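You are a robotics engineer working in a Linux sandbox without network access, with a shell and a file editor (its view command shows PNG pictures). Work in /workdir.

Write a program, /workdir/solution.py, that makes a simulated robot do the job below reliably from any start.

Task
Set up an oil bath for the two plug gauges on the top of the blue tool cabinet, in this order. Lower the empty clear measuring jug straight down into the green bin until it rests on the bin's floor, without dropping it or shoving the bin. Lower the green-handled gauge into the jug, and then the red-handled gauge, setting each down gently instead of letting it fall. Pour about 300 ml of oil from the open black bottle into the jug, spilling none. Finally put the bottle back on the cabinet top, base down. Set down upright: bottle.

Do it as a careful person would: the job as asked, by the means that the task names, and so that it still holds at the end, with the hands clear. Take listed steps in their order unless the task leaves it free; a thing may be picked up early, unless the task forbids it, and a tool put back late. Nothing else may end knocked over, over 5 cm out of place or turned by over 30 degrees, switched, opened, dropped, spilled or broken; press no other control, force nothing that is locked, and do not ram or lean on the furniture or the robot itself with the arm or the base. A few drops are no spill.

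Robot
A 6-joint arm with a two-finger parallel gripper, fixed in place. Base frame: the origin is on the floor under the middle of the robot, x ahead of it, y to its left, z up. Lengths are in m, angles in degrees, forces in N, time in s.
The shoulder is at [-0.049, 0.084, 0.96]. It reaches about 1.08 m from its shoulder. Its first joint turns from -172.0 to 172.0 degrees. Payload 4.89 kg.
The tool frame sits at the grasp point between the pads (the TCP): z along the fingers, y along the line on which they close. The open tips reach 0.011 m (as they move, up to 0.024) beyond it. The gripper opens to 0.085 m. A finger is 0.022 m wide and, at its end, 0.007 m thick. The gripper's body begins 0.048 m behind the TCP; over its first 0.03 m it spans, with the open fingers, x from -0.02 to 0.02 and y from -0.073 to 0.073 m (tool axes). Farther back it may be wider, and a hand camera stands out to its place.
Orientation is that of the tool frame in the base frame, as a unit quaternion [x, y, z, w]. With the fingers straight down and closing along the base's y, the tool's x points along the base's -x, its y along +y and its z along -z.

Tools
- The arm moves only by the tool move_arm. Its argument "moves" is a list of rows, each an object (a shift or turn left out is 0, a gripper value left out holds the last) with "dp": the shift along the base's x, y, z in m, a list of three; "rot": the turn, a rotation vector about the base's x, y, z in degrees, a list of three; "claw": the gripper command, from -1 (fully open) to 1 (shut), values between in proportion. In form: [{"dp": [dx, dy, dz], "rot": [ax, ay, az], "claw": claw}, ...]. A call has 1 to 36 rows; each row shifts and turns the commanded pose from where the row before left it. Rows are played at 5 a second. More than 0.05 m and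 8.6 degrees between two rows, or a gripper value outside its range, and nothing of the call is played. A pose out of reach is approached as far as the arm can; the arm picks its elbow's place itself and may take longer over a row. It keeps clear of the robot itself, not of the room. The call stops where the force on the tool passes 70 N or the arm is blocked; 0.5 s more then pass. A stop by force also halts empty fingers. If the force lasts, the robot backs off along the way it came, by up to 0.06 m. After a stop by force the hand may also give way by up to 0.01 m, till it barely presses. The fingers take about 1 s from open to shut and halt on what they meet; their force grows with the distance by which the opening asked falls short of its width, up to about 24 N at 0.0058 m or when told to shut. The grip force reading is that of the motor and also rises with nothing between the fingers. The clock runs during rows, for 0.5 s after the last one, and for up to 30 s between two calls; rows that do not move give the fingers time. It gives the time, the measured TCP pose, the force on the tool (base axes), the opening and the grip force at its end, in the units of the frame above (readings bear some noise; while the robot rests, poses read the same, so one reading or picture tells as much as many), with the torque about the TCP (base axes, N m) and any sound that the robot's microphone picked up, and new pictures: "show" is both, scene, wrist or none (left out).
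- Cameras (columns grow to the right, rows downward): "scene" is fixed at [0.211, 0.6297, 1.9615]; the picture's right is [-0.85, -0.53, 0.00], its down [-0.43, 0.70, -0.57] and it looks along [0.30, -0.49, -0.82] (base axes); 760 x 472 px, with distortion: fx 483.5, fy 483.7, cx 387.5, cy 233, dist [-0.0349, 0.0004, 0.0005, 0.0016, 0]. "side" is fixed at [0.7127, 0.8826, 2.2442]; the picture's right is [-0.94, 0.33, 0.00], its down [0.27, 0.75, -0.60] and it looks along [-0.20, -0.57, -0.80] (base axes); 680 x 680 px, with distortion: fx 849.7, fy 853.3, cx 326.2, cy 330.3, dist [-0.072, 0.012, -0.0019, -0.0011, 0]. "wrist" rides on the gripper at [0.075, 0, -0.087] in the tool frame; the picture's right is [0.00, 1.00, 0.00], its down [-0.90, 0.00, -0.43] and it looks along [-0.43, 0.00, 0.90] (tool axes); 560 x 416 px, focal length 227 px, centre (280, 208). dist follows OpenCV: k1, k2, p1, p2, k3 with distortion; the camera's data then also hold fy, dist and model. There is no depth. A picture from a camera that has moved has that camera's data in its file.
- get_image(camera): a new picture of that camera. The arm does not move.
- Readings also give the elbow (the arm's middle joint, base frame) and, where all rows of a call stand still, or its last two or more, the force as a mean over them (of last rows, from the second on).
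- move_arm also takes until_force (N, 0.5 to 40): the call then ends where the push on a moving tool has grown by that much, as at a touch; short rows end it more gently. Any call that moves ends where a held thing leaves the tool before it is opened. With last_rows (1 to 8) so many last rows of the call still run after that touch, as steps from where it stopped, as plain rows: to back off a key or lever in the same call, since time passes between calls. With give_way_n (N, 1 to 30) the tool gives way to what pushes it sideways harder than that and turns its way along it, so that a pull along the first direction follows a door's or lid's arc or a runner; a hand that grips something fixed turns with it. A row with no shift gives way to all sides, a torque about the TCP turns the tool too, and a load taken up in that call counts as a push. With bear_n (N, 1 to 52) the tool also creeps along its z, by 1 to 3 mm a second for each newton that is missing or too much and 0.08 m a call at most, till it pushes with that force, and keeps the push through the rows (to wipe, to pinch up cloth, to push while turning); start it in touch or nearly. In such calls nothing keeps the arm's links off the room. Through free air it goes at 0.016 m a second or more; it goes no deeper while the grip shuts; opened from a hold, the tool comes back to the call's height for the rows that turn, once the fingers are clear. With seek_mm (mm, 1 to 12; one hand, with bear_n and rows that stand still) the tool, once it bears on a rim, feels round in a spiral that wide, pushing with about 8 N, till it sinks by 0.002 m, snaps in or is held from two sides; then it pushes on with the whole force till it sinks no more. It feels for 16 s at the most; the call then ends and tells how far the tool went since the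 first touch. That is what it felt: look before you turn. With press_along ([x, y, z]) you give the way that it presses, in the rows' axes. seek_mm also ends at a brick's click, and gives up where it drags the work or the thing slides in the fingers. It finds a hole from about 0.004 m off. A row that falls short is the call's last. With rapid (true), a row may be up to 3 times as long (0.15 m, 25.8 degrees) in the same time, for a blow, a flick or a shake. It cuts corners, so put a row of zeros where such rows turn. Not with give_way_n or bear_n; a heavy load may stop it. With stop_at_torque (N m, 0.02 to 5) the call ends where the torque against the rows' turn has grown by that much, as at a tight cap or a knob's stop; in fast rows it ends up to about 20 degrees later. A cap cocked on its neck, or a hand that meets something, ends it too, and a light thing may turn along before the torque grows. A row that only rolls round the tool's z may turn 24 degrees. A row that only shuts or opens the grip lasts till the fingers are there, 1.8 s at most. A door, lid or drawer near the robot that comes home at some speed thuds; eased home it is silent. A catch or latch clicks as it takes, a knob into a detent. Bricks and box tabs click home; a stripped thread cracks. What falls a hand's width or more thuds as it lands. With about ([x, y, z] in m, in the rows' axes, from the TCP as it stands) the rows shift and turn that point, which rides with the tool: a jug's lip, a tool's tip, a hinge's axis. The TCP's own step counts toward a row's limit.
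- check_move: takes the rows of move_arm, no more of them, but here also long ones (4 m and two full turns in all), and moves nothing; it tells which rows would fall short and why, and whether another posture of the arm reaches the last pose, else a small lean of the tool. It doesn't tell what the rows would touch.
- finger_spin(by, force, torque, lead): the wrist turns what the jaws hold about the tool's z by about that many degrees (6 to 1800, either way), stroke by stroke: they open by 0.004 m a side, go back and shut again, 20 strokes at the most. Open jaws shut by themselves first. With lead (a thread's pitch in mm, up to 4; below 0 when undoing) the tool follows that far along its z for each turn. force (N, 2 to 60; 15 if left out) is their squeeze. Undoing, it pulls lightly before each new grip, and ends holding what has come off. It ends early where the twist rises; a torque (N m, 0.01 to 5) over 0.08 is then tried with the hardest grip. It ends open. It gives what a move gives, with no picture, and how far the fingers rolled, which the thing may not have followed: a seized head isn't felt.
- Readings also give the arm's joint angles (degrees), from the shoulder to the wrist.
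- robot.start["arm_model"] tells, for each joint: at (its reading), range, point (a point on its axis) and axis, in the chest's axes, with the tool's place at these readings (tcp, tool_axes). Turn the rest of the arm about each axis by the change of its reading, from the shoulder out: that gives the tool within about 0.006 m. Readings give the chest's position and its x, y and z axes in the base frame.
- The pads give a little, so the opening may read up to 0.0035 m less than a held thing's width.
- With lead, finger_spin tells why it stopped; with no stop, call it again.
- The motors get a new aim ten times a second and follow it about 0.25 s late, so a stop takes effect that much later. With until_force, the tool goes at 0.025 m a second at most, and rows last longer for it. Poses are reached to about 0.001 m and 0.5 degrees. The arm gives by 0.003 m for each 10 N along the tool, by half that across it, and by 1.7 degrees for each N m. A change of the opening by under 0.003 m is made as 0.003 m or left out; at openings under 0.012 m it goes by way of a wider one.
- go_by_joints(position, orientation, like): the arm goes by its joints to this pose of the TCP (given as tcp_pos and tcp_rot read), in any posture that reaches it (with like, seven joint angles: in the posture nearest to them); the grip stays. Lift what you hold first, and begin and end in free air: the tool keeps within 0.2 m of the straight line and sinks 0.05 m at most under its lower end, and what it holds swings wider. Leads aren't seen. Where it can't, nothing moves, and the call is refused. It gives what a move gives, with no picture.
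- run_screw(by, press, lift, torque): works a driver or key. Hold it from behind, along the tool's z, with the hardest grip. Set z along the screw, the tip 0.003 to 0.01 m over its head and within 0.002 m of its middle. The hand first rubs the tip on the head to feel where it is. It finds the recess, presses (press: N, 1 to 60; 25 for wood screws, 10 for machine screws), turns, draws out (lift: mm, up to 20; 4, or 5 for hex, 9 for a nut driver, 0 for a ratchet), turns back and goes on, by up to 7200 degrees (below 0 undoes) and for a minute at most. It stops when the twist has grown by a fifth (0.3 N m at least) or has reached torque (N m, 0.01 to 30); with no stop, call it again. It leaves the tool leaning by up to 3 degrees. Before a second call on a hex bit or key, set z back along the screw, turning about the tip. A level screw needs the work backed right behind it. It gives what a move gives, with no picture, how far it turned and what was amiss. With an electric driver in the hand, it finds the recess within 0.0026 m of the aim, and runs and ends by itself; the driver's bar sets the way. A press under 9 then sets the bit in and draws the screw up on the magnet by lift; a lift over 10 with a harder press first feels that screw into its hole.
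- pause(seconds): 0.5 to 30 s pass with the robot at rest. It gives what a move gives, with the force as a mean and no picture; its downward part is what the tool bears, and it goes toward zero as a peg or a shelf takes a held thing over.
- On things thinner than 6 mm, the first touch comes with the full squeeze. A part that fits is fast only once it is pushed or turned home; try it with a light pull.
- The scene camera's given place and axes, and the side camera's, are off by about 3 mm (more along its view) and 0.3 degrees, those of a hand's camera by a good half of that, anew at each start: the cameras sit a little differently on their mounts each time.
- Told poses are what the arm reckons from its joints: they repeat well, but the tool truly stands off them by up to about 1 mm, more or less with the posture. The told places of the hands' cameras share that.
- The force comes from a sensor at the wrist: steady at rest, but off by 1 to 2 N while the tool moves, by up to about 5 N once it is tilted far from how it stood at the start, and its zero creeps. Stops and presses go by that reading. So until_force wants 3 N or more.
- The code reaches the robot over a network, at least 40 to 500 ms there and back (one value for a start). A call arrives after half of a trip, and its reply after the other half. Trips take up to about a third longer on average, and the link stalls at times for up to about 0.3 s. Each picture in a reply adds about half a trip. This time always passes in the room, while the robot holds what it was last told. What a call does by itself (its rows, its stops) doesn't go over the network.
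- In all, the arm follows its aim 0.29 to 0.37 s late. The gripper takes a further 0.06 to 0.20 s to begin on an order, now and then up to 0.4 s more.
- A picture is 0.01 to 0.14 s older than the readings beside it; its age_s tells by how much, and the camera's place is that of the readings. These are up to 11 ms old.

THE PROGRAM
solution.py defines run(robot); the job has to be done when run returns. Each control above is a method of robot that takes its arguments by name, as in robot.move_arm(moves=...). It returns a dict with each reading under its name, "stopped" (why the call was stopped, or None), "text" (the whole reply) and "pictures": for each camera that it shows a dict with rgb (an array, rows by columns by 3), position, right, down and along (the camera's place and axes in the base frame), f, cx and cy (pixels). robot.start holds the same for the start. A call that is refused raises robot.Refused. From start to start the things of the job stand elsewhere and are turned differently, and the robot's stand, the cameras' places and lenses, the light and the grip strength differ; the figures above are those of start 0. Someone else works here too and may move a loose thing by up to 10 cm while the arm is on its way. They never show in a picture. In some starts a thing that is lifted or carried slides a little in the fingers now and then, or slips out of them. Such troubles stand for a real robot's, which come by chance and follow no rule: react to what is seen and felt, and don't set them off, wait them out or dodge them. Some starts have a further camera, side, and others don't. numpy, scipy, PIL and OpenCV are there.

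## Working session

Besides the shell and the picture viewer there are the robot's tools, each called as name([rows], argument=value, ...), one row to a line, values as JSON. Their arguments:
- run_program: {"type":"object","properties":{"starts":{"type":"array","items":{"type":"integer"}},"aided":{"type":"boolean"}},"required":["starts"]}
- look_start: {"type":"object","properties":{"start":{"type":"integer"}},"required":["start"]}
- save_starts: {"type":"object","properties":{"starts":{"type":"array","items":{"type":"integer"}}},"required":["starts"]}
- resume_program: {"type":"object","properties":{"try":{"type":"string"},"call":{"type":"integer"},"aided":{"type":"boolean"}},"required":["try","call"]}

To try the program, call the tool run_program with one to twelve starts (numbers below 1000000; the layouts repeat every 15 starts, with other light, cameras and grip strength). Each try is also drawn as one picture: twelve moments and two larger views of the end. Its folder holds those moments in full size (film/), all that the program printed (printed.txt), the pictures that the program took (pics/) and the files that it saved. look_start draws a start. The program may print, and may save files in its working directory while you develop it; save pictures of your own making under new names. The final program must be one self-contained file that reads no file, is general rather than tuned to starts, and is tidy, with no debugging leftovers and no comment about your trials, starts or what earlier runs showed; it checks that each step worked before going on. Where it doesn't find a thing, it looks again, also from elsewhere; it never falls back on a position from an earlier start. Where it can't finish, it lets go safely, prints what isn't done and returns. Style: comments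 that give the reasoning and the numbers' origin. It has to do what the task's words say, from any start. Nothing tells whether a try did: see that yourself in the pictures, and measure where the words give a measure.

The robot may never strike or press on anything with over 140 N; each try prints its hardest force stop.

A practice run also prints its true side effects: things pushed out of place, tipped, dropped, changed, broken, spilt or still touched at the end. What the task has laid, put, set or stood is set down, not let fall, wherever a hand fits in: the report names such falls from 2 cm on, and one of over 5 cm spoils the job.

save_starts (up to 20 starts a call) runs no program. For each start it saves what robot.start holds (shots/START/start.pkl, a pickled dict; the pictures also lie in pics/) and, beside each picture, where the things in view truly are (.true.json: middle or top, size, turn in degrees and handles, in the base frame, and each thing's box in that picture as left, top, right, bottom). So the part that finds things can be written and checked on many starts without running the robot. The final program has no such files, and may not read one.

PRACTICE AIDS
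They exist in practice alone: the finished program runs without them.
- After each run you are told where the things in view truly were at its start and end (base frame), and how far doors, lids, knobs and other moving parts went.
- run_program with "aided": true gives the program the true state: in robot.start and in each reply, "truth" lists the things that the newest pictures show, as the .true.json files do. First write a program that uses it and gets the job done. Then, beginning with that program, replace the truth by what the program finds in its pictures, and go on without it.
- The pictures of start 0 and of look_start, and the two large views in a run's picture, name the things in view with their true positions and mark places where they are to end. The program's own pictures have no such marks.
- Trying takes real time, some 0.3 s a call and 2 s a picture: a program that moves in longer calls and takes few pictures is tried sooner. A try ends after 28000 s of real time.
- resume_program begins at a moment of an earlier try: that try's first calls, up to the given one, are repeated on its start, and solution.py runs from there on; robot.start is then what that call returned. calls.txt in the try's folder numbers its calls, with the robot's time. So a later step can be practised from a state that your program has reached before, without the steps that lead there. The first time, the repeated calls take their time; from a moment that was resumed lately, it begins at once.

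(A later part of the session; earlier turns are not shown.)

```bash
cd /workdir && wc -l src/*.py && cat src/10_head.py && cat src/40_job.py
```

```text
  122 src/10_head.py
  421 src/20_vision.py
  340 src/30_arm.py
  641 src/40_job.py
 1524 total
"""Set up an oil bath: jug into the bin, two gauges into the jug, 300 ml of oil, bottle back.

Things are found by fitting their outlines to the pictures, and looked at again just before the
hand gets to them.  Each move is tried on a sphere model of the arm first, each set-down ends at
a felt touch, and the oil is metered by the wrist's force sensor and by its level in the jug.

Units are m, degrees, N and s.  A "pose" is a 4 by 4 matrix in the base frame; a thing's own
origin is the middle of its underside.
"""
from dataclasses import dataclass, field
from heapq import nlargest, nsmallest
from itertools import chain, islice

import cv2
import numpy as np
from scipy.spatial.transform import Rotation

# Sizes of the furniture and the things, measured in calibrated pictures of them.
TOP = 0.96                     # the mat on the cabinet, above the floor
MAT = (0.218, 0.328)           # its half depth and half width, inside the blue lip
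WALL = 0.235                   # from the mat's middle to the wall behind it
SHELF = 0.435                  # from the mat's middle to the shelving on its right
BIN = (0.1175, 0.075, 0.125)   # half length, half width, height; its x points to the low front
FLOOR = 0.004                  # thickness of the bin's floor, and of the jug's
JUG_R, JUG_H = 0.0585, 0.145   # the jug's rim; its x points to the handle
JUG_FOOT_R, SPOUT_R, HANDLE_R = 0.047, 0.073, 0.101
JUG_FLOOR_R, JUG_SLOPE = 0.046, 0.085  # inside: radius of the floor, and its growth with height
JUG_MARKS = (0.0025, 0.0383, 0.054, 0.0685, 0.096), (0, 250, 375, 500, 750)  # heights, ml
GAUGE_H, GAUGE_R = 0.097, 0.0091  # the six-sided handle: between its flats and its corners
PLUG_H, PLUG_R = 0.029, 0.0174
BOTTLE_H, NECK_R = 0.213, 0.016  # its x lies along the wide side
# Cross sections of the bottle: height, half width, half thickness, power of the superellipse.
BOTTLE = [(0.004, 0.0575, 0.028, 5.0), (0.147, 0.059, 0.0288, 4.5), (0.155, 0.0565, 0.0285, 4.3),
          (0.163, 0.0535, 0.0252, 3.9), (0.173, 0.0435, 0.0222, 3.2), (0.183, 0.0345, 0.0235, 2.5),
          (0.190, 0.0236, 0.0216, 2.8), (0.197, 0.018, 0.018, 2.0), (BOTTLE_H, NECK_R, NECK_R, 2.0)]

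NAMES = {'bin': 'green bin', 'jug': 'measuring jug', 'bottle': 'oil bottle',
         'green': 'green gauge', 'red': 'red gauge', 'stamp': 'rubber stamp'}
UP, LEVEL = np.eye(3)[2], np.eye(3)[:2]


    """Something went otherwise than planned; the step may be begun anew."""


class Trouble(Exception):
    """A step cannot be finished."""


# ---------------------------------------------------------------- geometry

def unit(yaw):
    """Level unit vector, or an array of them."""
    yaw = np.radians(yaw)
    return np.stack([np.cos(yaw), np.sin(yaw), np.zeros_like(yaw)], -1)


def bearing(v):
    return np.degrees(np.arctan2(v[..., 1], v[..., 0]))


def wrap(angle):
    return (angle + 180) % 360 - 180


def both_ways(step, most):
    """Turns to either side, the small ones first."""
    return sorted(range(most, -most - 1, -step), key=abs)


def upright(position, yaw):
    pose = np.eye(4)
    pose[:3] = np.array([unit(yaw), unit(yaw + 90), UP, position]).T
    return pose


def origin(pose):
    return pose[..., :3, 3]


def yaw_of(pose):
    return bearing(pose[:3, 0])


def place(pose, local):
    """Points given in a pose's own frame, in the base frame."""
    return np.asarray(local, float) @ pose[:3, :3].T + origin(pose)


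def local_to(pose, points):
    return (np.asarray(points, float) - origin(pose)) @ pose[:3, :3]


def shifted(pose, shift):
    pose = pose.copy()
    pose[:3, 3] += shift
    return pose


def turned(pose, axis, angle, pivot):
    turn = np.eye(4)
    turn[:3, :3] = Rotation.from_rotvec(np.radians(angle) * axis).as_matrix()
    return shifted(turn @ shifted(pose, -pivot), pivot)


def apart(a, b):
    """Level distance between two poses."""
    return float(np.hypot(*(origin(a) - origin(b))[:2]))


def twist(a, b):
    """How far the yaws of two poses differ."""
    return abs(wrap(yaw_of(a) - yaw_of(b)))


def ring(a, b, z, count=24, power=2.0):
    """A level superellipse, anticlockwise: an ellipse at power 2, boxier above."""
    t = np.arange(count) * 2 * np.pi / count
    c, s = np.cos(t), np.sin(t)
    return np.stack([a * np.sign(c) * abs(c) ** (2 / power),
                     b * np.sign(s) * abs(s) ** (2 / power), np.full(count, z)], 1)


# ---------------------------------------------------------------- the job

@dataclass
class Hold:
    """A way to take a thing."""
    aim: tuple         # the tool's aim in the thing's frame
    opening: float     # the fingers' opening on the way in and out
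    width: float       # the opening that they read when they hold it
    standoff: float    # from so far back along the fingers the way in is straight
    turns: tuple = (0,)  # turns about the vertical that leave the thing as it is

    def on(self, pose):
        return aim_of(pose @ tool_poses(self.aim))


# The jug is pinched by its rim, where it hangs plumb and can't droop as it could by the handle:
# 35 degrees to the side of the handle, which keeps the outer finger inside the bin, with the pads
# leaning like the wall.
JUG_HOLDS = [Hold((*(0.0572 * unit(azimuth) + 0.14 * UP), azimuth + 90 * side, pitch, 4.5 * side),
                  0.03, 0.0035, 0.06)
             for pitch in (90, 80, 100) for azimuth in (35, -35) for side in (1, -1)]
# A gauge is taken by its very top, with the hand leaning: in the jug the fingers' wide links
# then pass the rim near its middle although the gauge stands off it.
GAUGE_HOLDS = [Hold((0, 0, GAUGE_H + 0.003, 0, pitch, 0), 0.04, 0.019, 0.055, range(0, 360, 15))
               for pitch in (110, 102)]
# For pouring, the bottle is taken across its thickness, as near to the middle of its weight as
# the palm lets; pitch 20 keeps the wrist over the clutter.
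BODY_HOLDS = [Hold((-0.023, 0, 0.1, 0, 20, 0), 0.085, 0.057, 0.06, (0, 180))]
# To move it out of a corner, it is taken from above by its neck.
NECK_HOLDS = [Hold((0, 0, BOTTLE_H + 0.004, 0, 90, 0), 0.06, 0.033, 0.05, (0, 180))]

GAUGE_OFFSET = 0.023   # from the jug's axis: 11 mm between the two plugs, 6 mm to the wall
WANTED_ML = 300
DRY_TILT = 44          # up to here even a full bottle doesn't run
EMPTY_TILT = 120       # by then the bottle's shoulder has drained
GAUGES_ML = 63         # what the two gauges displace
N_PER_ML = 0.935e-3 * 9.81  # calibrated against the jug's marks


class Meter:
    """Adds up the oil poured from the fall of the held weight.

    The sensor's error changes with each move but is steady at rest, so only changes within a rest
    are counted.  The flow jumps at each tilt and then dies away; that curve, fitted to the
    readings, gives what ran between the tilt and the first of them.
    """

    DECAY = 3.0  # the time in which the flow of this thick oil falls to 1/e

    def __init__(self):
        self.poured = self.flow = self.time = self.tilted_at = self.before = 0.0
        self.rest = []

    def tilted(self, reading):
        # A move's reading comes 0.5 s after its last row, which the arm follows 0.3 s late.
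        self.tilted_at = reading['time_s'] - 0.4
        decayed = 1 - np.exp((self.time - self.tilted_at) / self.DECAY)
        self.poured += self.flow * self.DECAY * decayed
        self.before, self.flow, self.rest = self.poured, 0.0, []

    def read(self, reading):
        self.time = reading['time_s'] - 0.5  # the middle of the second that the mean covers
        self.rest.append((np.exp((self.tilted_at - self.time) / self.DECAY),
                          reading['mean force'][2] / N_PER_ML))
        if len(self.rest) < 3:
            return
        left, ml = np.array(self.rest).T
        # The readings wander by 3 ml, which must not add up while nothing flows yet.
        if self.before > 25 or ml[-1] - ml[0] > 7:
            early, late = (max(-np.polyfit(left[part], ml[part], 1)[0], 0)
                           for part in (slice(3), slice(-3, None)))
            self.poured = self.before + early * (1 - left[0]) + ml[-1] - ml[0]
            self.flow = late * left[-1] / self.DECAY
        else:
            self.poured, self.flow = self.before, 0.0

    @property
    def promised(self):
        """What will have run out by the time that the bottle can be tilted back."""
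        return self.poured + 1.1 * self.flow


class Job:

    def __init__(self, robot):
        self.arm = Arm(robot)
        self.room = self.things = self.is_bare = None
        self.from_above = []  # the views in which a thing was last found
        self.alarms = []      # places at which a thing seemed to be missing
        self.taken = None     # the hold in use and where its thing stood
        self.misses = 0       # failed set-downs of the thing now held
        self.poured = 0.0     # the oil in the jug
        self.tilt = 0.0       # the bottle's steepest tilt so far

    # ------------------------------------------------------------ finding things

    def find_the_cabinet(self):
        arm = self.arm
        views = [arm.scene_view()]
        for swing in (0, -60, 0, 60):
            fit = find_cabinet(views)
            if fit.quality > 0.25:
                self.room = arm.room = Room(fit.pose)
                self.things = self.room.things
                return
            # The arm may be hiding it: swing aside, high over everything, and look from there.
            lookout = arm.linkage.shoulder + 0.4 * unit(swing) + 0.4 * UP
            arm.move(np.r_[lookout, swing + 180, 105, 0])
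            views = [arm.scene_view(), arm.wrist_view()]
        raise Trouble('the blue tool cabinet was not found')

    def views_of_the_mat(self, back):
        views, cabinet = [], self.room.cabinet
        for y in (0.18, 0.0, -0.16):
            self.arm.travel(np.r_[place(cabinet, (-back, y, 0.39)), yaw_of(cabinet) + 180, 98, 0])
            views.append(self.view_past_load())
        return views

    def search_the_mat(self, names):
        """Look the whole top over, from further back too if need be.  Gives the names not found."""
        for back in (0.14, 0.2):
            views = self.views_of_the_mat(back)
            self.room.cabinet = refine(cabinet_lines, views, self.room.cabinet, 0.008, 1.5).pose
            for name in names:
                fit = search(KINDS[name], views, cells_near(self.room.cabinet, 3, 5))
                if fit.quality >= KINDS[name].least:
                    self.things[name] = fit.pose
                    names = [other for other in names if other != name]
            if not names:
                break
        self.map_the_mat(views)
        return names

    def map_the_mat(self, views):
        """Note where the mat is bare, so that a thing could be stood there."""
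        for view in views:
            for name, pose in self.things.items():
                for middle, length, width, radius, height in KINDS[name].solids:
                    view.hide(place(pose, np.vstack([ring(length + radius, width + radius, z, 12, 4)
                                                     for z in (0, height)]) + (middle, 0, 0)))
        self.is_bare = bare_mat(views, self.room.cabinet)

    def survey(self):
        self.arm.set_opening(Arm.OPEN)
        self.arm.calibrate_camera()
        self.find_the_cabinet()
        missing = [NAMES[name] for name in self.search_the_mat(list(KINDS)) if name != 'stamp']
        if missing:
            raise Trouble('not found: ' + ', '.join(missing))

    def sight(self, name, views, turn=2.0):
        """The thing's pose in these views, sought up to 0.15 m around its last one, or None."""
        kind, last = KINDS[name], self.things[name]
        same = refine(kind.model, views, last, 0.003, min(turn, kind.turn))
        other = search(kind, views, cells_near(last, 2, 2))
        LOG('sight', name, same, other, last)
        # Most often it hasn't moved: another place has to fit clearly better, and at the old
        # one a fainter match will do.
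        elsewhere = apart(other.pose, same.pose) > 0.01
        if (turn or elsewhere) and other.total > (1.15 if elsewhere else 1.05) * same.total:
            same = other
        least = kind.least * (0.6 if apart(same.pose, last) < 0.008 else 1)
        return same.pose if same.quality >= least else None

    def view_from_above(self, name, aside):
        """Look at the thing from 0.3 m or more, with the tangent `aside` to it sideways."""
        arm, load = self.arm, self.arm.load
        pitch, roll = (DIP, 0) if self.holds_bottle() else arm.aim[4:] if load else (98, 0)
        # Where the thing is to be in the picture: above the fingers, and beside a held bottle.
        gaze = (-0.6, np.copysign(0.85, aside), 1) if self.holds_bottle() else (-0.22, aside, 1)
        headings = [yaw_of(self.room.cabinet) + 180 + turn for turn in both_ways(30, 120)]
        if load:
            headings.sort(key=lambda heading: abs(wrap(heading - arm.aim[3])))
        for distance in np.arange(0.3, 0.6, 0.04):
            eye = (0.075, 0, -0.087) + distance / np.linalg.norm(gaze) * np.array(gaze)
            for heading in headings:
                aim = np.array([0, 0, 0, heading, pitch, roll])
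                aim[:3] = place(self.things[name], (0, 0, 0.09)) - place(tool_poses(aim), eye)
                roomy = min(arm.headroom([aim]), arm.clearance([aim], arm.opening, load)) > 0.02
                way = roomy and arm.route(aim)
                if way:
                    arm.move(*way)
                    return [self.view_past_load()]
        return []

    def view_past_load(self):
        view, load = self.arm.wrist_view(), self.arm.load
        if load:
            self.see_grip(view)
            if load.name == 'bottle':
                for piece in BOTTLE_PIECES:
                    view.hide(place(self.arm.pose @ load.grip, piece * (1.05, 1.1, 1)))
        return view

    def find(self, name, *neighbours):
        """Find a thing anew from above; a second view settles it if it isn't where it was."""
        views = []
        for aside in (0.15, -0.15):
            views += self.view_from_above(name, aside)
            pose = self.sight(name, views) if views else None
            if pose is not None:
                moved, self.things[name] = apart(pose, self.things[name]) > 0.012, pose
                if not moved or aside < 0:
                    break
        else:
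            # The bottle can't be carried with the camera looking down.
            if self.holds_bottle() or self.search_the_mat([name]):
                raise Again(f'the {NAMES[name]} was not found')
        for neighbour in neighbours:
            pose = self.sight(neighbour, views) if views else None
            if pose is not None:
                self.things[neighbour] = pose
        self.from_above = views
< truncated lines 343-470 >
...       if into:
            self.confirm(into, view)
        aim = self.aim_to_put(target())
        above = raised(aim, height)
        touched = arm.feel_to(above) or arm.feel_to(raised(aim, 0.025))
        if not touched:
            self.see_grip(arm.wrist_view())
            aim = self.aim_to_put(target())
            touched = arm.feel_to(raised(aim, 0.02)) or arm.feel_to(raised(aim, -0.012), step=0.002)
        LOG('touch', name, touched, arm.aim - aim, arm.reading['ft_force'])
        # An unseen slide brings the touch a little early; the other gauge's plug, by 0.025 m.
        if not touched or arm.aim[2] > aim[2] + 0.016:
            arm.move(above, step=0.015)
            self.misses += 1
            raise Again(f'the {NAMES[name]} did not come to rest at the right height')
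        self.things[name], arm.load, self.misses = target(), None, 0
        arm.set_opening(release or hold.opening)
        LOG('released', name, arm.reading['ft_force'])
        arm.move(raised(arm.aim, 0.07) if into else backed(arm.aim, hold.standoff), step=0.01)

    def free_spots(self, name, hold, then=None):
        """Bare places where the held thing can be stood, and be taken by `then`; nearest first."""
        shell = KINDS[name].shell
        foot = np.vstack([shell * (part, part, 0) for part in (0.35, 0.7, 1)])
        spots = [upright(place(self.room.cabinet, (x, y, 0)), yaw)
                 for x in np.arange(-0.16, 0.17, 0.02) for y in np.arange(-0.26, 0.27, 0.02)
                 for yaw in range(0, 360, 15)]

        def can_take(way, spot):
            return any(self.room_for(way, turned(spot, UP, turn, origin(spot)), name) > 0.02
                       for turn in way.turns)

        for spot in sorted(spots, key=lambda spot: apart(spot, self.things[name])):
            if (self.is_bare(place(spot, foot))
                    and self.room.distance(place(spot, shell), (name, 'mat')).min() > 0.025
                    and (not then or can_take(then, spot))
                    and self.room_for(hold, spot, name) > 0.02):
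                yield spot

    def put_back(self):
        """Stand the held thing where it was taken, or 0.05 m further off for each failed try."""
        hold, taken = self.taken
        spots = (spot for spot in chain([taken], self.free_spots(self.arm.load.name, hold))
                 if apart(spot, taken) >= 0.05 * self.misses)
        self.set_down(islice(spots, 8), 0.05)

    def right_the_bottle(self):
        """After a pour that was broken off, this comes before anything else."""
        aim = self.arm.aim
        if self.holds_bottle() and aim[4] > DIP + 10:
            self.arm.move(np.r_[raised(aim, 0.05)[:4], DIP, 0], turn=4)

    def let_go(self):
        """Give up safely: put down what is held, and lift the hand clear."""
        arm = self.arm
        if arm.load:
            self.put_back()
        if self.room:
            arm.move(raised(arm.aim, max(Arm.MARGIN - arm.headroom([arm.aim])[0], 0)))

    # ------------------------------------------------------------ the steps

    def roomiest(self, hold, spots, name, into, later=None):
        """The spots as (the hand's room there, spot), best first; earlier ones win a near tie."""
        inside = ('bin', 'jug', 'green')
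        rooms = [min(self.room_for(hold, self.things[into] @ spot, name, inside),
                     later(spot) if later else np.inf, 0.025) for spot in spots]
        return [(rooms[i], spots[i]) for i in np.argsort(0.001 * np.arange(len(spots)) - rooms)]

    def jug_is_in_bin(self):
        x, y, _ = local_to(self.things['bin'], origin(self.things['jug']))
        return abs(x) < BIN[0] - JUG_FOOT_R and abs(y) < BIN[1] - JUG_FOOT_R

    def jug_into_bin(self):
        # Spout and handle lie along the bin, so the jug's axis stands 0.015 m off its middle.
        spots = [upright(FLOOR * UP - 0.015 * unit(yaw), yaw) for yaw in (0, 180)]

        def choices(hold):
            return self.roomiest(hold, spots, 'jug', 'bin')

        if not self.arm.load:
            self.find('jug')
            if self.jug_is_in_bin():
                return
            self.pick_up('jug', JUG_HOLDS, lambda hold: choices(hold)[0][0])
        self.find('bin')
        self.set_down([spot for room, spot in choices(self.taken[0]) if room > Arm.TIGHT],
                      BIN[2] + 0.03, 'bin', release=0.022)
        self.find('jug', 'bin')
        if not self.jug_is_in_bin():
            raise Again('the jug is not in the bin')

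    def gauge_is_in_jug(self, name):
        return apart(self.things[name], self.things['jug']) < JUG_FOOT_R - 0.01

    def gauge_spots(self, other=None):
        """Places in the jug, each turned so that the leaning hand is over the jug's middle.

        `other` is the pose, in the jug's frame, of a gauge that is there already.
        """
        if other is None:
            # Best across the jug: the fingers' links then lie toward the spout, where it is widest.
            offset = GAUGE_OFFSET
            yaws = [side + turn for turn in both_ways(15, 75) + [90] for side in (90, 270)]
        else:
            # Best opposite the other; 60 degrees off that, 5 mm are left between the plugs.  If it
            # caught on the other plug it goes further out, and the sloping wall guides it down.
            offset = GAUGE_OFFSET + 0.003 * min(self.misses, 2)
            yaws = [bearing(origin(other)) + turn for turn in both_ways(15, 60)]
        return [upright(FLOOR * UP - offset * unit(yaw), yaw) for yaw in yaws]

    def gauge_into_jug(self, name):
        def choices(hold):
            if name == 'red':
                green = np.linalg.inv(self.things['jug']) @ self.things['green']
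                return self.roomiest(hold, self.gauge_spots(green), name, 'jug')

            def room_for_red(green):
                room, red = self.roomiest(hold, self.gauge_spots(green), name, 'jug')[0]
                return room * (apart(red, green) / (2 * GAUGE_OFFSET)) ** 6  # the closer, the worse

            return self.roomiest(hold, self.gauge_spots(), name, 'jug', room_for_red)

        if not self.arm.load:
            self.find(name)
            if self.gauge_is_in_jug(name):
                return
            self.pick_up(name, GAUGE_HOLDS, lambda hold: choices(hold)[0][0])
        self.find('jug', 'bin', *['green'] * (name == 'red'))
        self.set_down([spot for room, spot in choices(self.taken[0]) if room > Arm.TIGHT],
                      JUG_H + 0.025, 'jug', release=0.027)
        self.confirm(name, self.arm.wrist_view())

    def take_bottle(self):
        """Take it by its side; where the hand can't get at that, move it by its neck first."""
        if not self.arm.load:
            self.find('bottle')
            if self.choose('bottle', BODY_HOLDS)[0] < 0.008:
                self.map_the_mat(self.views_of_the_mat(0.14))
                self.find('bottle')
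                self.pick_up('bottle', NECK_HOLDS)
        if self.arm.load and self.taken[0] in NECK_HOLDS:
            self.set_down(islice(self.free_spots('bottle', *NECK_HOLDS, *BODY_HOLDS), 8), 0.05)
            self.find('bottle')
        if not self.arm.load:
            self.pick_up('bottle', BODY_HOLDS)

    def pouring_aim(self, heading, tilt):
        """The tilted bottle with its lip 0.02 m short of the jug's axis, as low as is safe."""
        pose = turned(upright(np.zeros(3), heading), unit(heading + 90), tilt, np.zeros(3))
        lip = origin(self.things['jug']) + JUG_H * UP - 0.02 * unit(heading)
        pose = shifted(pose, lip - place(pose, (NECK_R, 0, BOTTLE_H)))
        lifts = np.arange(0.02, 0.26, 0.005)
        shells = place(pose, BOTTLE_SHELL) + lifts[:, None, None] * UP
        room = self.room.distance(shells, ('bottle',))
        # 0.018 m leaves room for a slide in the fingers.
        blocked = np.flatnonzero(room.min(1) < 0.018)
        lift = lifts[min(blocked[-1] + 1, len(lifts) - 1) if len(blocked) else 0]
        return headed(raised(self.aim_to_put(pose), lift), heading)

    def pouring_heading(self):
        """The side to pour from: one with room for the hand, that lets the lip come low."""
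        arm = self.arm

        def merit(heading, steepest):
            aims = [self.pouring_aim(heading, tilt) for tilt in (0, 25, 50, 65, 80, steepest)]
            room = arm.clearance(along(aims), arm.opening, arm.load).min()
            hand = arm.clearance(along(aims), arm.opening, None, ('bottle',)).min()
            return (min(room, 0.012) * 5 + min(hand, 0.04) - 0.1 * aims[3][2]
                    - 0.00005 * abs(wrap(heading - arm.aim[3]))), room, heading, aims

        # A half-full bottle has to be tilted by about 95 degrees; better if there is room for more.
        for steepest in (105, 95):
            sides = [merit(heading, steepest) for heading in range(0, 360, 15)]
            for _, room, heading, aims in sorted(sides, reverse=True):
                if room > Arm.TIGHT and arm.route(aims[0], aims[1:]):
                    return heading
        raise Again('there is no room to pour')

    def pour_portion(self, portion):
        """Tilt the bottle step by step till about so many ml have run out, and right it again."""
        arm, meter, heading = self.arm, Meter(), self.pouring_heading()

        def tilt_to(*tilts, turn=3.0):
            arm.move(*[self.pouring_aim(heading, tilt) for tilt in tilts], turn=turn, step=0.02)

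        arm.travel(self.pouring_aim(heading, 0))
        self.check_tall_things()
        tilt_to(15, 30, DRY_TILT)
        self.see_grip(arm.wrist_view())
        # It takes up where the last portion ended, less what a turn in the fingers can hide.
        tilt = max(self.tilt - 3, DRY_TILT)
        tilt_to(*np.linspace(DRY_TILT, tilt, 5))
        meter.tilted(arm.reading)
        try:
            while True:
                while len(meter.rest) < 4 or (meter.flow > 4.5 and meter.promised < portion):
                    meter.read(arm.call(arm.robot.pause, seconds=0.5))
                LOG('meter', tilt, meter.poured, meter.flow, len(meter.rest))
                # Each degree lets out about 21 ml: it ends within half of the least step.
                if meter.promised >= portion - 12:
                    break
                most = 4 if portion > 150 else 2.5  # which keeps the stream thin
                further = tilt + np.clip((portion - meter.promised) / 21, 1.2, most)
                aim = self.pouring_aim(heading, further)
                if further > EMPTY_TILT or arm.clearance([aim], arm.opening, arm.load) < Arm.TIGHT:
                    break
                tilt = further
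                tilt_to(tilt)
                meter.tilted(arm.reading)
        finally:
            self.tilt, self.poured = max(tilt, self.tilt), self.poured + meter.promised
            if arm.load:
                # A quick tilt back cuts the stream; the lip stays over the jug for the last drops.
                tilt_to(tilt - 12, turn=6)
                arm.call(arm.robot.pause, seconds=2)
                tilt_to(*np.linspace(tilt - 12, 20, 6)[1:])

    def oil_seen(self):
        """The oil in the jug by its level, in ml, or None if the level doesn't show."""
        # Slanting views from opposite sides, so that an error in the jug's place cancels.
        views = self.view_from_above('jug', 0.75) + self.view_from_above('jug', -0.75)
        jug = self.sight('jug', views) if views else None
        if jug is None:
            return None
        heights, levels = np.arange(0.01, 0.09, 0.0005), []
        for view in views:
            totals, seen = np.array([match(oil_model(height), [view], jug, np.zeros((1, 3)), 0.001)
                                     for height in heights])[..., 0].T
            quality = totals / np.maximum(seen, 20)
            LOG('level', heights[quality.argmax()], quality.max(), self.poured, jug)
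            if quality.max() > 0.2:
                levels.append(heights[quality.argmax()])
        return np.interp(np.mean(levels), *JUG_MARKS) - GAUGES_ML if levels else None

    def pour(self):
        """Pour in portions, and read the jug's level after each."""
        self.take_bottle()
        for _ in range(6):
            seen = self.oil_seen() if self.tilt else None
            # The level is good to about 10 ml, but the meter's count guards against a false edge.
            if seen is not None and abs(seen - self.poured) < 90:
                self.poured = seen
            LOG('poured', self.poured)
            missing = WANTED_ML - self.poured
            if missing < 22:  # about the least that can be poured at a time
                return
            if self.tilt > EMPTY_TILT - 4:
                raise Trouble(f'the bottle held only {self.poured:.0f} ml')
            self.find('jug', 'bin')
            # The meter errs by up to a fifth, so a large amount is left short, to be made up after.
            # Some 10 ml more run out while the bottle is being righted.
            self.pour_portion(missing - 10 if missing < 120 else 0.72 * missing)
        raise Again(f'only {self.poured:.0f} ml have run out')

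    def bottle_back(self):
        if self.arm.load:
            self.put_back()
        self.find('bottle')

    def check_oil(self):
        """With the hand empty, the camera gets closer to the jug for a last look."""
        seen = self.oil_seen()
        print(f'Oil poured: {self.poured:.0f} ml; seen at the end:',
              'no level' if seen is None else f'{seen:.0f} ml')
        if seen is None or abs(seen - WANTED_ML) > 50:
            raise Trouble(f'about {WANTED_ML} ml are not seen in the jug')

    def attempt(self, what, step):
        """Do a step, beginning it anew where that may help.  True if it is done."""
        for _ in range(6):
            try:
                self.right_the_bottle()
                step()
                return True
            except (Again, self.arm.robot.Refused) as why:
                print(f'{what}: {why}')
            except Trouble as why:
                print(f'{what}: {why}')
                break
        return False


def run(robot):
    job = Job(robot)
    steps = [('finding the things', job.survey),
             ('lowering the jug into the bin', job.jug_into_bin),
             ('lowering the green gauge into the jug', lambda: job.gauge_into_jug('green')),
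             ('lowering the red gauge into the jug', lambda: job.gauge_into_jug('red')),
             ('pouring the oil', job.pour),
             ('putting the bottle back', job.bottle_back),
             ('checking the oil', job.check_oil)]
    for done, (what, step) in enumerate(steps):
        if not job.attempt(what, step):
            job.attempt('letting go', job.let_go)
            print('Not done: ' + '; '.join(what for what, _ in steps[done:]))
            if job.arm.load:
                print(f'The {NAMES[job.arm.load.name]} is still held, for want of a safe place.')
            return
    print('Done.')
```

```bash
cd /workdir && sed -n 215,352p src/40_job.py
```

```text
    def holds_bottle(self):
        return bool(self.arm.load) and self.arm.load.name == 'bottle'

    def confirm(self, name, view, strict=True):
        """Refine a thing's pose from close by, or break off if it is no longer there.

        A look that isn't strict is taken in passing, and may well not show the thing.
        """
        # Only the bottle shows its yaw better from close by than from above.
        pose = self.sight(name, [view], turn=2.0 if name == 'bottle' else 0.0)
        last = self.things[name]
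        if pose is not None and apart(pose, last) < 0.015 and twist(pose, last) < 15:
            if strict and name == 'bottle':
                # Seen end-on, its distance is up to 8 mm out, so the look from above counts too.
                pose = refine(bottle_lines, [view, *self.from_above], pose, 0.003, 2.0).pose
            self.things[name] = pose if strict else last
        elif strict or pose is not None:
            # Once looks from above have twice borne out the old place, it is this view that errs.
            self.alarms.append(last)
            if sum(apart(last, alarm) < 0.01 for alarm in self.alarms) <= 2:
                self.things[name] = last if pose is None else pose
                raise Again(f'the {NAMES[name]} is not where it was')

    def check_tall_things(self):
        """Before going down among them, see that the bottle and the bin stand where they did."""
        view = self.arm.scene_view()
        for name in ['bin'] if self.holds_bottle() else ['bottle', 'bin']:
            aim, last, pose = self.arm.aim, self.things[name], self.sight(name, [view])
            # The scene camera's own error comes to 0.02 m on the mat.  If it shows nothing, the
            # hand's camera will from close by, unless the bottle is in front of that.
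            if self.holds_bottle() if pose is None else apart(pose, last) > 0.025:
                self.find(name)
                if apart(self.things[name], last) > 0.012:
                    raise Again(f'the {NAMES[name]} has been moved')
                self.arm.travel(aim)

    def see_grip(self, view):
        """Measure how the held thing sits in the fingers, as it may have slid or turned."""
        tool, load = self.arm.pose, self.arm.load
        held = tool @ np.linalg.inv(tool_poses(self.taken[0].aim))
        pose, quality = fit_in_hand(KINDS[load.name].model, view, tool, held)
        LOG('grip', load.name, pose, quality, held)
        if quality > 0.2:
            load.grip = np.linalg.inv(tool) @ pose

    # ------------------------------------------------------------ taking and setting down

    def room_for(self, hold, pose, name, inside=()):
        """The hand's clearance on its way in to a thing that stands at pose, and out with it."""
        at = hold.on(pose)
        before = backed(at, hold.standoff)
        way = along([raised(before, 0.04), before, at, raised(at, 0.18 if inside else 0.04)])
        return self.arm.clearance(way, hold.opening, None, (name, *inside)).min()

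    def choose(self, name, holds, later=None):
        """The roomiest way to take a thing, as (room, hold, the thing's pose turned to suit it)."""
        pose, ways = self.things[name], []
        inside = ('bin', 'jug') if origin(pose)[2] > TOP + FLOOR / 2 else ()
        for rank, hold in enumerate(holds):
            room_later = later(hold) if later else np.inf
            for turn in hold.turns:
                spun = turned(pose, UP, turn, origin(pose))
                room = min(self.room_for(hold, spun, name, inside), room_later)
                swing = abs(wrap(hold.on(spun)[3] - yaw_of(self.room.cabinet) - 180))
                ways.append((min(room, 0.02) - 0.002 * rank - 0.00002 * swing, room, hold, spun))
        return max(ways, key=lambda way: way[0])[1:]

    def approach(self, name, goal):
        """Among the things the hand goes by feel and looks every 0.1 m, as they may be moved."""
        arm = self.arm
        path = along(arm.way_to(goal), 0.035, 7.0)
        low = max(len(path) - np.cumprod(arm.headroom(path)[::-1] < 0).sum(), 1)
        arm.move(*path[:low])
        for i in range(low, len(path), 3):
            self.confirm(name, arm.wrist_view(), strict=False)
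            # The hand may still be turning, which by itself shifts the force reading by up to 5 N.
            if arm.follow(path[i:i + 3], 0.005, 2.0, until_force=7):
                arm.move(path[i - 1], step=0.01)
                raise Again(f'the hand met something on its way to the {NAMES[name]}')

    def pick_up(self, name, holds, later=None):
        arm = self.arm
        room, hold, self.things[name] = self.choose(name, holds, later)
        if room < Arm.TIGHT:
            raise Again(f'the hand has no room at the {NAMES[name]}')
        arm.set_opening(hold.opening)
        self.approach(name, backed(hold.on(self.things[name]), hold.standoff))
        self.confirm(name, arm.wrist_view())
        pose = self.things[name]
        at, before = hold.on(pose), backed(hold.on(pose), hold.standoff)
        if not (arm.feel_to(before) or arm.feel_to(at)):
            arm.set_opening(0)
        if abs(arm.opening - hold.width) > min(0.005, hold.width / 2):
            arm.set_opening(hold.opening)
            arm.move(before, step=0.01)
            raise Again(f'the fingers missed the {NAMES[name]}')
        arm.load = Load(name, np.linalg.inv(tool_poses(hold.aim)), arm.opening)
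        self.taken = hold, pose
        arm.move(raised(at, 0.04), step=0.01)
        self.see_grip(arm.wrist_view())

    def aim_to_put(self, pose):
        """The aim that brings the held thing to pose; it undoes a turn in the fingers."""
        return aim_of(pose @ np.linalg.inv(self.arm.load.grip))

    def set_down(self, spots, height, into=None, release=None):
        """Lower the held thing from `height` until it is felt to rest, and let go.

        It goes to the first of spots that the arm can get to.  They are poses in the frame of the
        thing that it goes into, if any.
        """
        arm, name, hold = self.arm, self.arm.load.name, self.taken[0]

        def target():
            return self.things[into] @ spot if into else spot

        for spot in spots:
            aim = self.aim_to_put(target())
            way = arm.route(raised(aim, height), then=[aim])
            if way:
                break
        else:
            raise Again(f'no clear way was found for the {NAMES[name]}')
        arm.move(*way)
        self.check_tall_things()
        view = self.view_past_load()
        if into:
            self.confirm(into, view)
        aim = self.aim_to_put(target())
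        above = raised(aim, height)
        touched = arm.feel_to(above) or arm.feel_to(raised(aim, 0.025))
        if not touched:
            self.see_grip(arm.wrist_view())
            aim = self.aim_to_put(target())
            touched = arm.feel_to(raised(aim, 0.02)) or arm.feel_to(raised(aim, -0.012), step=0.002)
        LOG('touch', name, touched, arm.aim - aim, arm.reading['ft_force'])
        # An unseen slide brings the touch a little early; the other gauge's plug, by 0.025 m.
```

```bash
cd /workdir && cat src/30_arm.py
```

```text
# ---------------------------------------------------------------- the arm in the room

def tool_poses(aims):
    """Poses of the tool for aims (x, y, z, heading, pitch, roll).

    The fingers point to `heading`, `pitch` below level, and close along a line that is `roll` off
    level.  The camera is on top, so that at pitch 90 it is on the side that `heading` points to.
    """
    aims = np.asarray(aims, float)
    pitch, roll = np.radians(aims[..., 4:5]), np.radians(aims[..., 5:])
    ahead, up = unit(aims[..., 3]), UP * np.cos(roll) + unit(aims[..., 3] - 90) * np.sin(roll)
    x, z = ahead * np.sin(pitch) + up * np.cos(pitch), ahead * np.cos(pitch) - up * np.sin(pitch)
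    poses = np.zeros(aims.shape[:-1] + (4, 4))
    poses[..., :3, :] = np.stack([x, np.cross(z, x), z, aims[..., :3]], -1)
    poses[..., 3, 3] = 1
    return poses


def aim_of(pose):
    x, y, z = pose[:3, :3].T
    heading = bearing(y) + 90
    pitch, roll = np.arctan2(x @ unit(heading), z @ unit(heading)), -np.arcsin(y[2])
    return np.array([*origin(pose), heading, *np.degrees([pitch, roll])])


def raised(aim, height):
    return aim + (0, 0, height, 0, 0, 0)


def backed(aim, distance):
    """The aim drawn back along the fingers."""
    return aim - (*(distance * tool_poses(aim)[:3, 2]), 0, 0, 0)


def headed(aim, near):
    """The same aim, its heading counted within half a turn of `near`."""
    return np.r_[aim[:3], near + wrap(aim[3] - near), aim[4:]]


def along(aims, step=0.02, turn=5.0):
    """The path through aims, cut into short pieces."""
    path = [aims[0]]
    for a, b in zip(aims, aims[1:]):
        count = max(np.linalg.norm((b - a)[:3]) / step, np.linalg.norm((b - a)[3:]) / turn, 1)
        path.extend(np.linspace(a, b, int(np.ceil(count)) + 1)[1:])


def rows_through(poses):
    return [{'dp': (origin(b) - origin(a)).tolist(),
             'rot': Rotation.from_matrix(b[:3, :3] @ a[:3, :3].T).as_rotvec(degrees=True).tolist()}
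            for a, b in zip(poses, poses[1:])]


def hand_spheres(opening):
    """The hand as spheres (x, y, z, r) in the tool's frame, after the maker's sizes."""
    h = opening / 2
    fingers = [(h + 0.005, 0.016 - 0.15 * opening, 0.012), (h + 0.008, -0.012, 0.014),
               (min(h + 0.02, 0.054), -0.036, 0.019), (0.05, -0.066, 0.022)]
    body = [(0, -0.075, 0.03), (0, -0.11, 0.042), (-0.035, -0.1, 0.026), (0.052, -0.112, 0.02),
            (0.081, -0.098, 0.022), (0, -0.15, 0.045), (0, -0.195, 0.05)]
    return np.array([(0, side * y, z, r) for y, z, r in fingers for side in (1, -1)]
                    + [(x, 0, z, r) for x, z, r in body])


def hand_bodies(opening):
    """Convex bodies round those parts of the hand that its own camera sees."""
    h, tip = opening / 2, 0.026 - 0.15 * opening
    pad = [(h - 0.001, tip), (h + 0.012, tip), (h - 0.001, -0.03), (h + 0.03, -0.03)]
    links = [(h, -0.02), (h + 0.035, -0.02), (0.0, -0.07), (0.075, -0.07)]
    bodies = [[(x, side * y, z) for x in (-half, half) for y, z in outline]
              for half, outline in ((0.013, pad), (0.021, links)) for side in (1, -1)]
    return bodies + [np.vstack([ring(0.022, 0.035, -0.046, 12, 5), ring(0.039, 0.039, -0.075, 12)])]


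def distance_to(solid, points):
    middle, length, width, radius, height = solid
    aside = np.hypot(np.maximum(abs(points[..., 0] - middle) - length, 0),
                     np.maximum(abs(points[..., 1]) - width, 0)) - radius
    return np.hypot(np.maximum(aside, 0), np.maximum(points[..., 2] - height, 0))


class Room:
    """Where the cabinet and the things on it were last seen."""

    CLUTTER = 0.024  # height of the ink pad, the bottle's cap and the cabinet's lip

    def __init__(self, cabinet):
        self.cabinet, self.things = cabinet, {}

    def distance(self, points, ignoring=()):
        p = local_to(self.cabinet, points)
        nearest = np.minimum(WALL - p[..., 0], np.hypot(np.maximum(p[..., 1] + SHELF, 0),
                                                        np.maximum(-p[..., 0] - 0.26, 0)))
        if 'mat' not in ignoring:
            nearest = np.minimum(nearest, distance_to((0, *MAT, 0.015, self.CLUTTER), p))
        for name, pose in self.things.items():
            if name not in ignoring:
                p = local_to(pose, points)
                for solid in KINDS[name].solids:
                    nearest = np.minimum(nearest, distance_to(solid, p))
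        return nearest


class Linkage:
    """The arm's joints in closed form, in the posture it starts in: elbow up, wrist down."""

    INNER_LINKS = 13  # so many of its spheres, from the shoulder out, can be met by the hand

    def __init__(self, start):
        model = start['arm_model']
        points, axes = np.array(model['point']), np.array(model['axis'])
        self.shoulder = points[0] + start['chest position']
        self.upper = np.linalg.norm(np.cross(points[3] - points[1], axes[1]))
        self.fore = np.linalg.norm(np.cross(points[4] - points[3], axes[1]))
        self.aside = (points[5] - points[0]) @ axes[1]
        self.wrist = abs((points[6] - points[5]) @ axes[5])
        self.hand = (np.array(model['tcp']) - points[5]) @ axes[6]
        self.limits = np.delete(model['range'], 2, 0)  # the third of the seven listed doesn't move
        # Sooner than at the stops, the upper arm meets the robot's body, the elbow is all but
        # straight, the hand folds back onto the forearm, and the wrist's axes fall in line.
        self.limits[[0, 2, 3], 0] = -95, 12, 0
        self.limits[4] = 12, 168

    def solve(self, poses):
        """For n poses: the joints' least slack to their limits, and the links as spheres."""
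        x, z = poses[:, :3, 0], poses[:, :3, 2]
        centre = origin(poses) - self.hand * z - self.shoulder
        q1 = bearing(centre) - np.degrees(np.arcsin(
            (self.aside / np.hypot(centre[:, 0], centre[:, 1])).clip(0, 1)))
        ahead, left = unit(q1), unit(q1 + 90)
        fifth = np.cross(z, left)
        fifth /= np.linalg.norm(fifth, axis=1, keepdims=True) + 1e-9
        wrist = centre - self.wrist * fifth - self.aside * left
        span = np.linalg.norm(wrist, axis=1)

        def from_vertical(v):
            return np.degrees(np.arctan2((v * ahead).sum(1), v[:, 2]))

        def facing(side, a, b):
            return np.degrees(np.arccos(((a * a + b * b - side * side) / (2 * a * b)).clip(-1, 1)))

        q2 = from_vertical(wrist) - facing(self.fore, self.upper, span)
        q3 = 180 - facing(span, self.upper, self.fore)
        q4 = wrap(q2 + q3 - from_vertical(fifth)) + 90
        q5 = np.degrees(np.arccos((z * left).sum(1).clip(-1, 1)))
        q6 = np.degrees(np.arctan2((np.cross(x, fifth) * z).sum(1), -(x * fifth).sum(1)))
        joints = np.stack([q1, q2, q3, q4, q5, q6], 1)
        # Pointing across the forearm's end from the far side, the hand meets the wrist.
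        cramped = np.maximum(np.interp(q4, (60, 100, 160), (168, 152, 142)) - q5, q4 - 190)
        slack = np.c_[joints - self.limits[:, 0], self.limits[:, 1] - joints, cramped].min(1)
        lean = np.radians(q2)[:, None]
        elbow, offset = self.upper * (ahead * np.sin(lean) + UP * np.cos(lean)), self.aside * left
        # The links' thicknesses are as the pictures show them.
        links = [(0 * elbow, 0.08), (offset, 0.08),
                 *[(offset + t * elbow, 0.06) for t in np.linspace(0.2, 1, 5)],
                 *[(elbow + t * (wrist - elbow), 0.055 - 0.012 * t) for t in np.arange(6) * 0.16],
                 (wrist - 0.01 * left, 0.055), (wrist + offset / 2, 0.05), (wrist + offset, 0.058),
                 (centre - self.wrist * fifth / 2, 0.05), (centre, 0.058)]
        return slack, np.stack([np.c_[p + self.shoulder, np.full(len(p), r)] for p, r in links], 1)


@dataclass
class Load:
    name: str
    grip: np.ndarray   # the thing's pose in the tool's frame
    width: float       # the opening that it was taken with


DIP = 45  # a pitch that frees the wrist at most headings; a held bottle then leans by only 25


class Arm:
    """Moves the arm along paths that keep clear of the room, and knows what the hand holds."""

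    OPEN = 0.085
    MARGIN = 0.03   # room wanted on the way; it covers the model's and the pictures' errors well
    TIGHT = 0.004   # the least room allowed, next to the thing being worked on

    def __init__(self, robot):
        self.robot, self.reading = robot, robot.start
        self.linkage = Linkage(robot.start)
        self.room = self.load = None
        self.camera_error = np.zeros(3)

    @property
    def pose(self):
        pose = np.eye(4)
        pose[:3, :3] = Rotation.from_quat(self.reading['tcp_rot']).as_matrix()
        return shifted(pose, self.reading['tcp_pos'])

    @property
    def aim(self):
        return aim_of(self.pose)

    @property
    def opening(self):
        return self.reading['opening']

    def spheres(self, aims, opening, load):
        """The joints' slack, the links' spheres, and those of the hand with its load."""
        poses, hand = tool_poses(aims), hand_spheres(opening)
        if load:
            shell = place(load.grip, KINDS[load.name].shell)
            hand = np.vstack([hand, np.c_[shell, np.zeros(len(shell))]])
        centres = hand[:, :3] @ poses[:, :3, :3].transpose(0, 2, 1) + origin(poses)[:, None]
        radii = np.broadcast_to(hand[:, 3:], centres.shape[:2] + (1,))
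        return *self.linkage.solve(poses), np.concatenate([centres, radii], -1)

    def clearance(self, aims, opening, load=None, ignoring=()):
        """For each aim, the room left to things, to the arm itself and to the joints' limits."""
        slack, links, hand = self.spheres(np.array(aims), opening, load)
        both = np.concatenate([links, hand], 1)
        ignoring = (*ignoring, load.name) if load else ignoring
        room = (self.room.distance(both[..., :3], ignoring) - both[..., 3]).min(1)
        inner = links[:, None, :Linkage.INNER_LINKS]
        own = (np.linalg.norm(hand[:, :, None, :3] - inner[..., :3], axis=-1)
               - hand[:, :, None, 3] - inner[..., 3]).min((1, 2))
        return np.min([room, own, 0.002 * slack], 0)  # a degree counts as 2 mm

    def headroom(self, aims):
        """How far hand and load are above the tallest thing, wherever that has been moved to."""
        hand = self.spheres(np.array(aims), self.opening, self.load)[2]
        tallest = JUG_H if self.load and self.load.name == 'bottle' else BOTTLE_H
        return (hand[..., 2] - hand[..., 3]).min(1) - TOP - tallest

    def ways(self, goal, hubs):
        """Ways to the goal: straight, over the top, or turning the hand above one of the hubs."""
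        start = self.aim
        end = headed(goal, start[3])
        other_way_round = end - (0, 0, 0, np.copysign(360, end[3] - start[3]), 0, 0)
        for end in (end, other_way_round):
            yield [start, end]
            for height in TOP + np.array([0.2, 0.3, 0.39]):
                up, down = (raised(aim, max(height - aim[2], 0)) for aim in (start, end))
                # A level hand is cramped at some headings; dipped, it gets past them.
                first, last = (np.r_[aim[:4], max(aim[4], DIP), aim[5]] for aim in (up, down))
                yield [start, up, down, end]
                yield [start, up, first, last, down, end]
                for x, y in hubs:
                    hub = place(self.room.cabinet, (x, y, height - TOP))
                    yield [start, up, np.r_[hub, first[3:]], np.r_[hub, last[3:]], down, end]
                    yield [start, np.r_[hub, (first[3:] + last[3:]) / 2], end]

    def cost(self, way):
        """A way's length, with extra for tight places and for sweeping low over the mat."""
        path = along(way)
        room, steps = self.clearance(path, self.opening, self.load), np.diff(path, axis=0)
        # The way out of a tight place is straight up, or one that gets no tighter.
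        rising = np.delete(abs(path - way[0]), 2, 1).max(1) < 1e-6
        leaving = np.logical_and.accumulate(rising | (np.diff(room, prepend=-1) > 0))
        if not (leaving | (room > self.TIGHT)).all():
            return np.inf
        length = np.linalg.norm(steps * np.repeat((1, 0.002), 3), axis=1).sum()
        tight, low = (self.MARGIN - room).clip(0), (self.MARGIN - self.headroom(path)).clip(0, 0.1)
        return length + 4 * tight.sum() + 40 * low[1:] @ np.hypot(*steps.T[:2])

    def route(self, goal, then=()):
        """The cheapest clear way to the goal with the aims `then` in reach after it, or None."""
        # Hubs over the middle of the mat mostly do; if not, some all over it and in front of it.
        for hubs in ([(-0.04, 0.0), (-0.04, 0.2), (0.06, 0.1)],
                     [(x, y) for x in (-0.25, -0.15, 0.05) for y in (-0.18, -0.06, 0.06, 0.25)]):
            costed = [(self.cost(way), way) for way in self.ways(goal, hubs)]
            for cost, way in nsmallest(15, costed, key=lambda entry: entry[0]):
                if cost < np.inf and self.in_reach(way + [headed(aim, way[-1][3]) for aim in then]):
                    return way
        return None

    def in_reach(self, aims):
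        """The robot's own check knows its shape better than the spheres do."""
        rows = rows_through(tool_poses(along(aims, 0.2, 30)))
        if len(rows) > 36:
            return False
        return 'every row is in reach' in self.robot.check_move(moves=rows)['text']

    def call(self, control, **arguments):
        self.reading = control(**arguments)
        # Fingers that shut further than the pads can give have lost what they held.
        if self.load and self.opening < max(self.load.width - 0.007, self.load.width / 2):
            name, was = self.load.name, self.pose @ self.load.grip
            self.room.things[name], self.load = upright((*origin(was)[:2], TOP), yaw_of(was)), None
            raise Again(f'the {NAMES[name]} slipped out of the fingers')
        return self.reading

    def follow(self, aims, step=0.035, turn=7.0, **options):
        """Go through aims, step and turn a row.  True if the move was stopped on the way."""
        poses = list(tool_poses(along([headed(self.aim, aims[0][3]), *aims], step, turn)[1:]))
        while poses:
            part, poses = [self.pose, *poses[:36]], poses[36:]
            if self.call(self.robot.move_arm, moves=rows_through(part), **options)['stopped']:
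                return True
        return False

    def move(self, *aims, **options):
        """A move through free air."""
        stopped = self.follow(aims, **options)
        if not stopped and np.linalg.norm(self.aim[:3] - aims[-1][:3]) > 0.005:
            stopped = self.follow(aims[-1:], **options)  # where its joints turn fast, the arm lags
        if stopped or np.linalg.norm(self.aim[:3] - aims[-1][:3]) > 0.01:
            raise Again(f"the arm didn't get there ({self.reading['stopped'] or 'it fell short'})")

    def way_to(self, goal):
        way = self.route(goal)
        if way is None:
            raise Again('no clear way was found')
        return way

    def travel(self, goal):
        self.move(*self.way_to(goal))

    def feel_to(self, aim, step=0.005):
        """A slow move that ends at a touch, 4 N being the least that the sensor tells safely."""
        return self.follow([aim], step, 2.0, until_force=4)

    def set_opening(self, width):
        claw = float(np.clip(1 - 2 * width / self.OPEN, -1, 1))
        self.call(self.robot.move_arm, moves=[{'claw': claw}, {}])

    def calibrate_camera(self):
        """The hand's camera sits up to 4 mm off its told place; the open fingers show how."""
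        view = View(self.robot.get_image(camera='wrist')['pictures']['wrist'])
        rough = best_near(finger_lines, [view], self.pose, (0,), 0.001, 13, np.eye(3))
        fit = refine(finger_lines, [view], rough.pose, 0.0005, 0, np.eye(3))
        LOG('camera', local_to(self.pose, origin(fit.pose)), fit.quality)
        if fit.quality > 0.4:
            self.camera_error = local_to(self.pose, origin(fit.pose))

    def wrist_view(self):
        picture = dict(self.robot.get_image(camera='wrist')['pictures']['wrist'])
        picture['position'] = picture['position'] - self.pose[:3, :3] @ self.camera_error
        return View(picture, [place(self.pose, body) for body in hand_bodies(self.opening)])

    def scene_view(self):
        _, links, hand = self.spheres(self.aim[None], self.opening, self.load)
        view = View(self.robot.get_image(camera='scene')['pictures']['scene'])
        disc = ring(1, 1, 0, 12) @ view.axes
        for *centre, radius in np.vstack([links[0], hand[0]]):
            view.hide(centre + (radius + 0.02) * disc)
        return view
```

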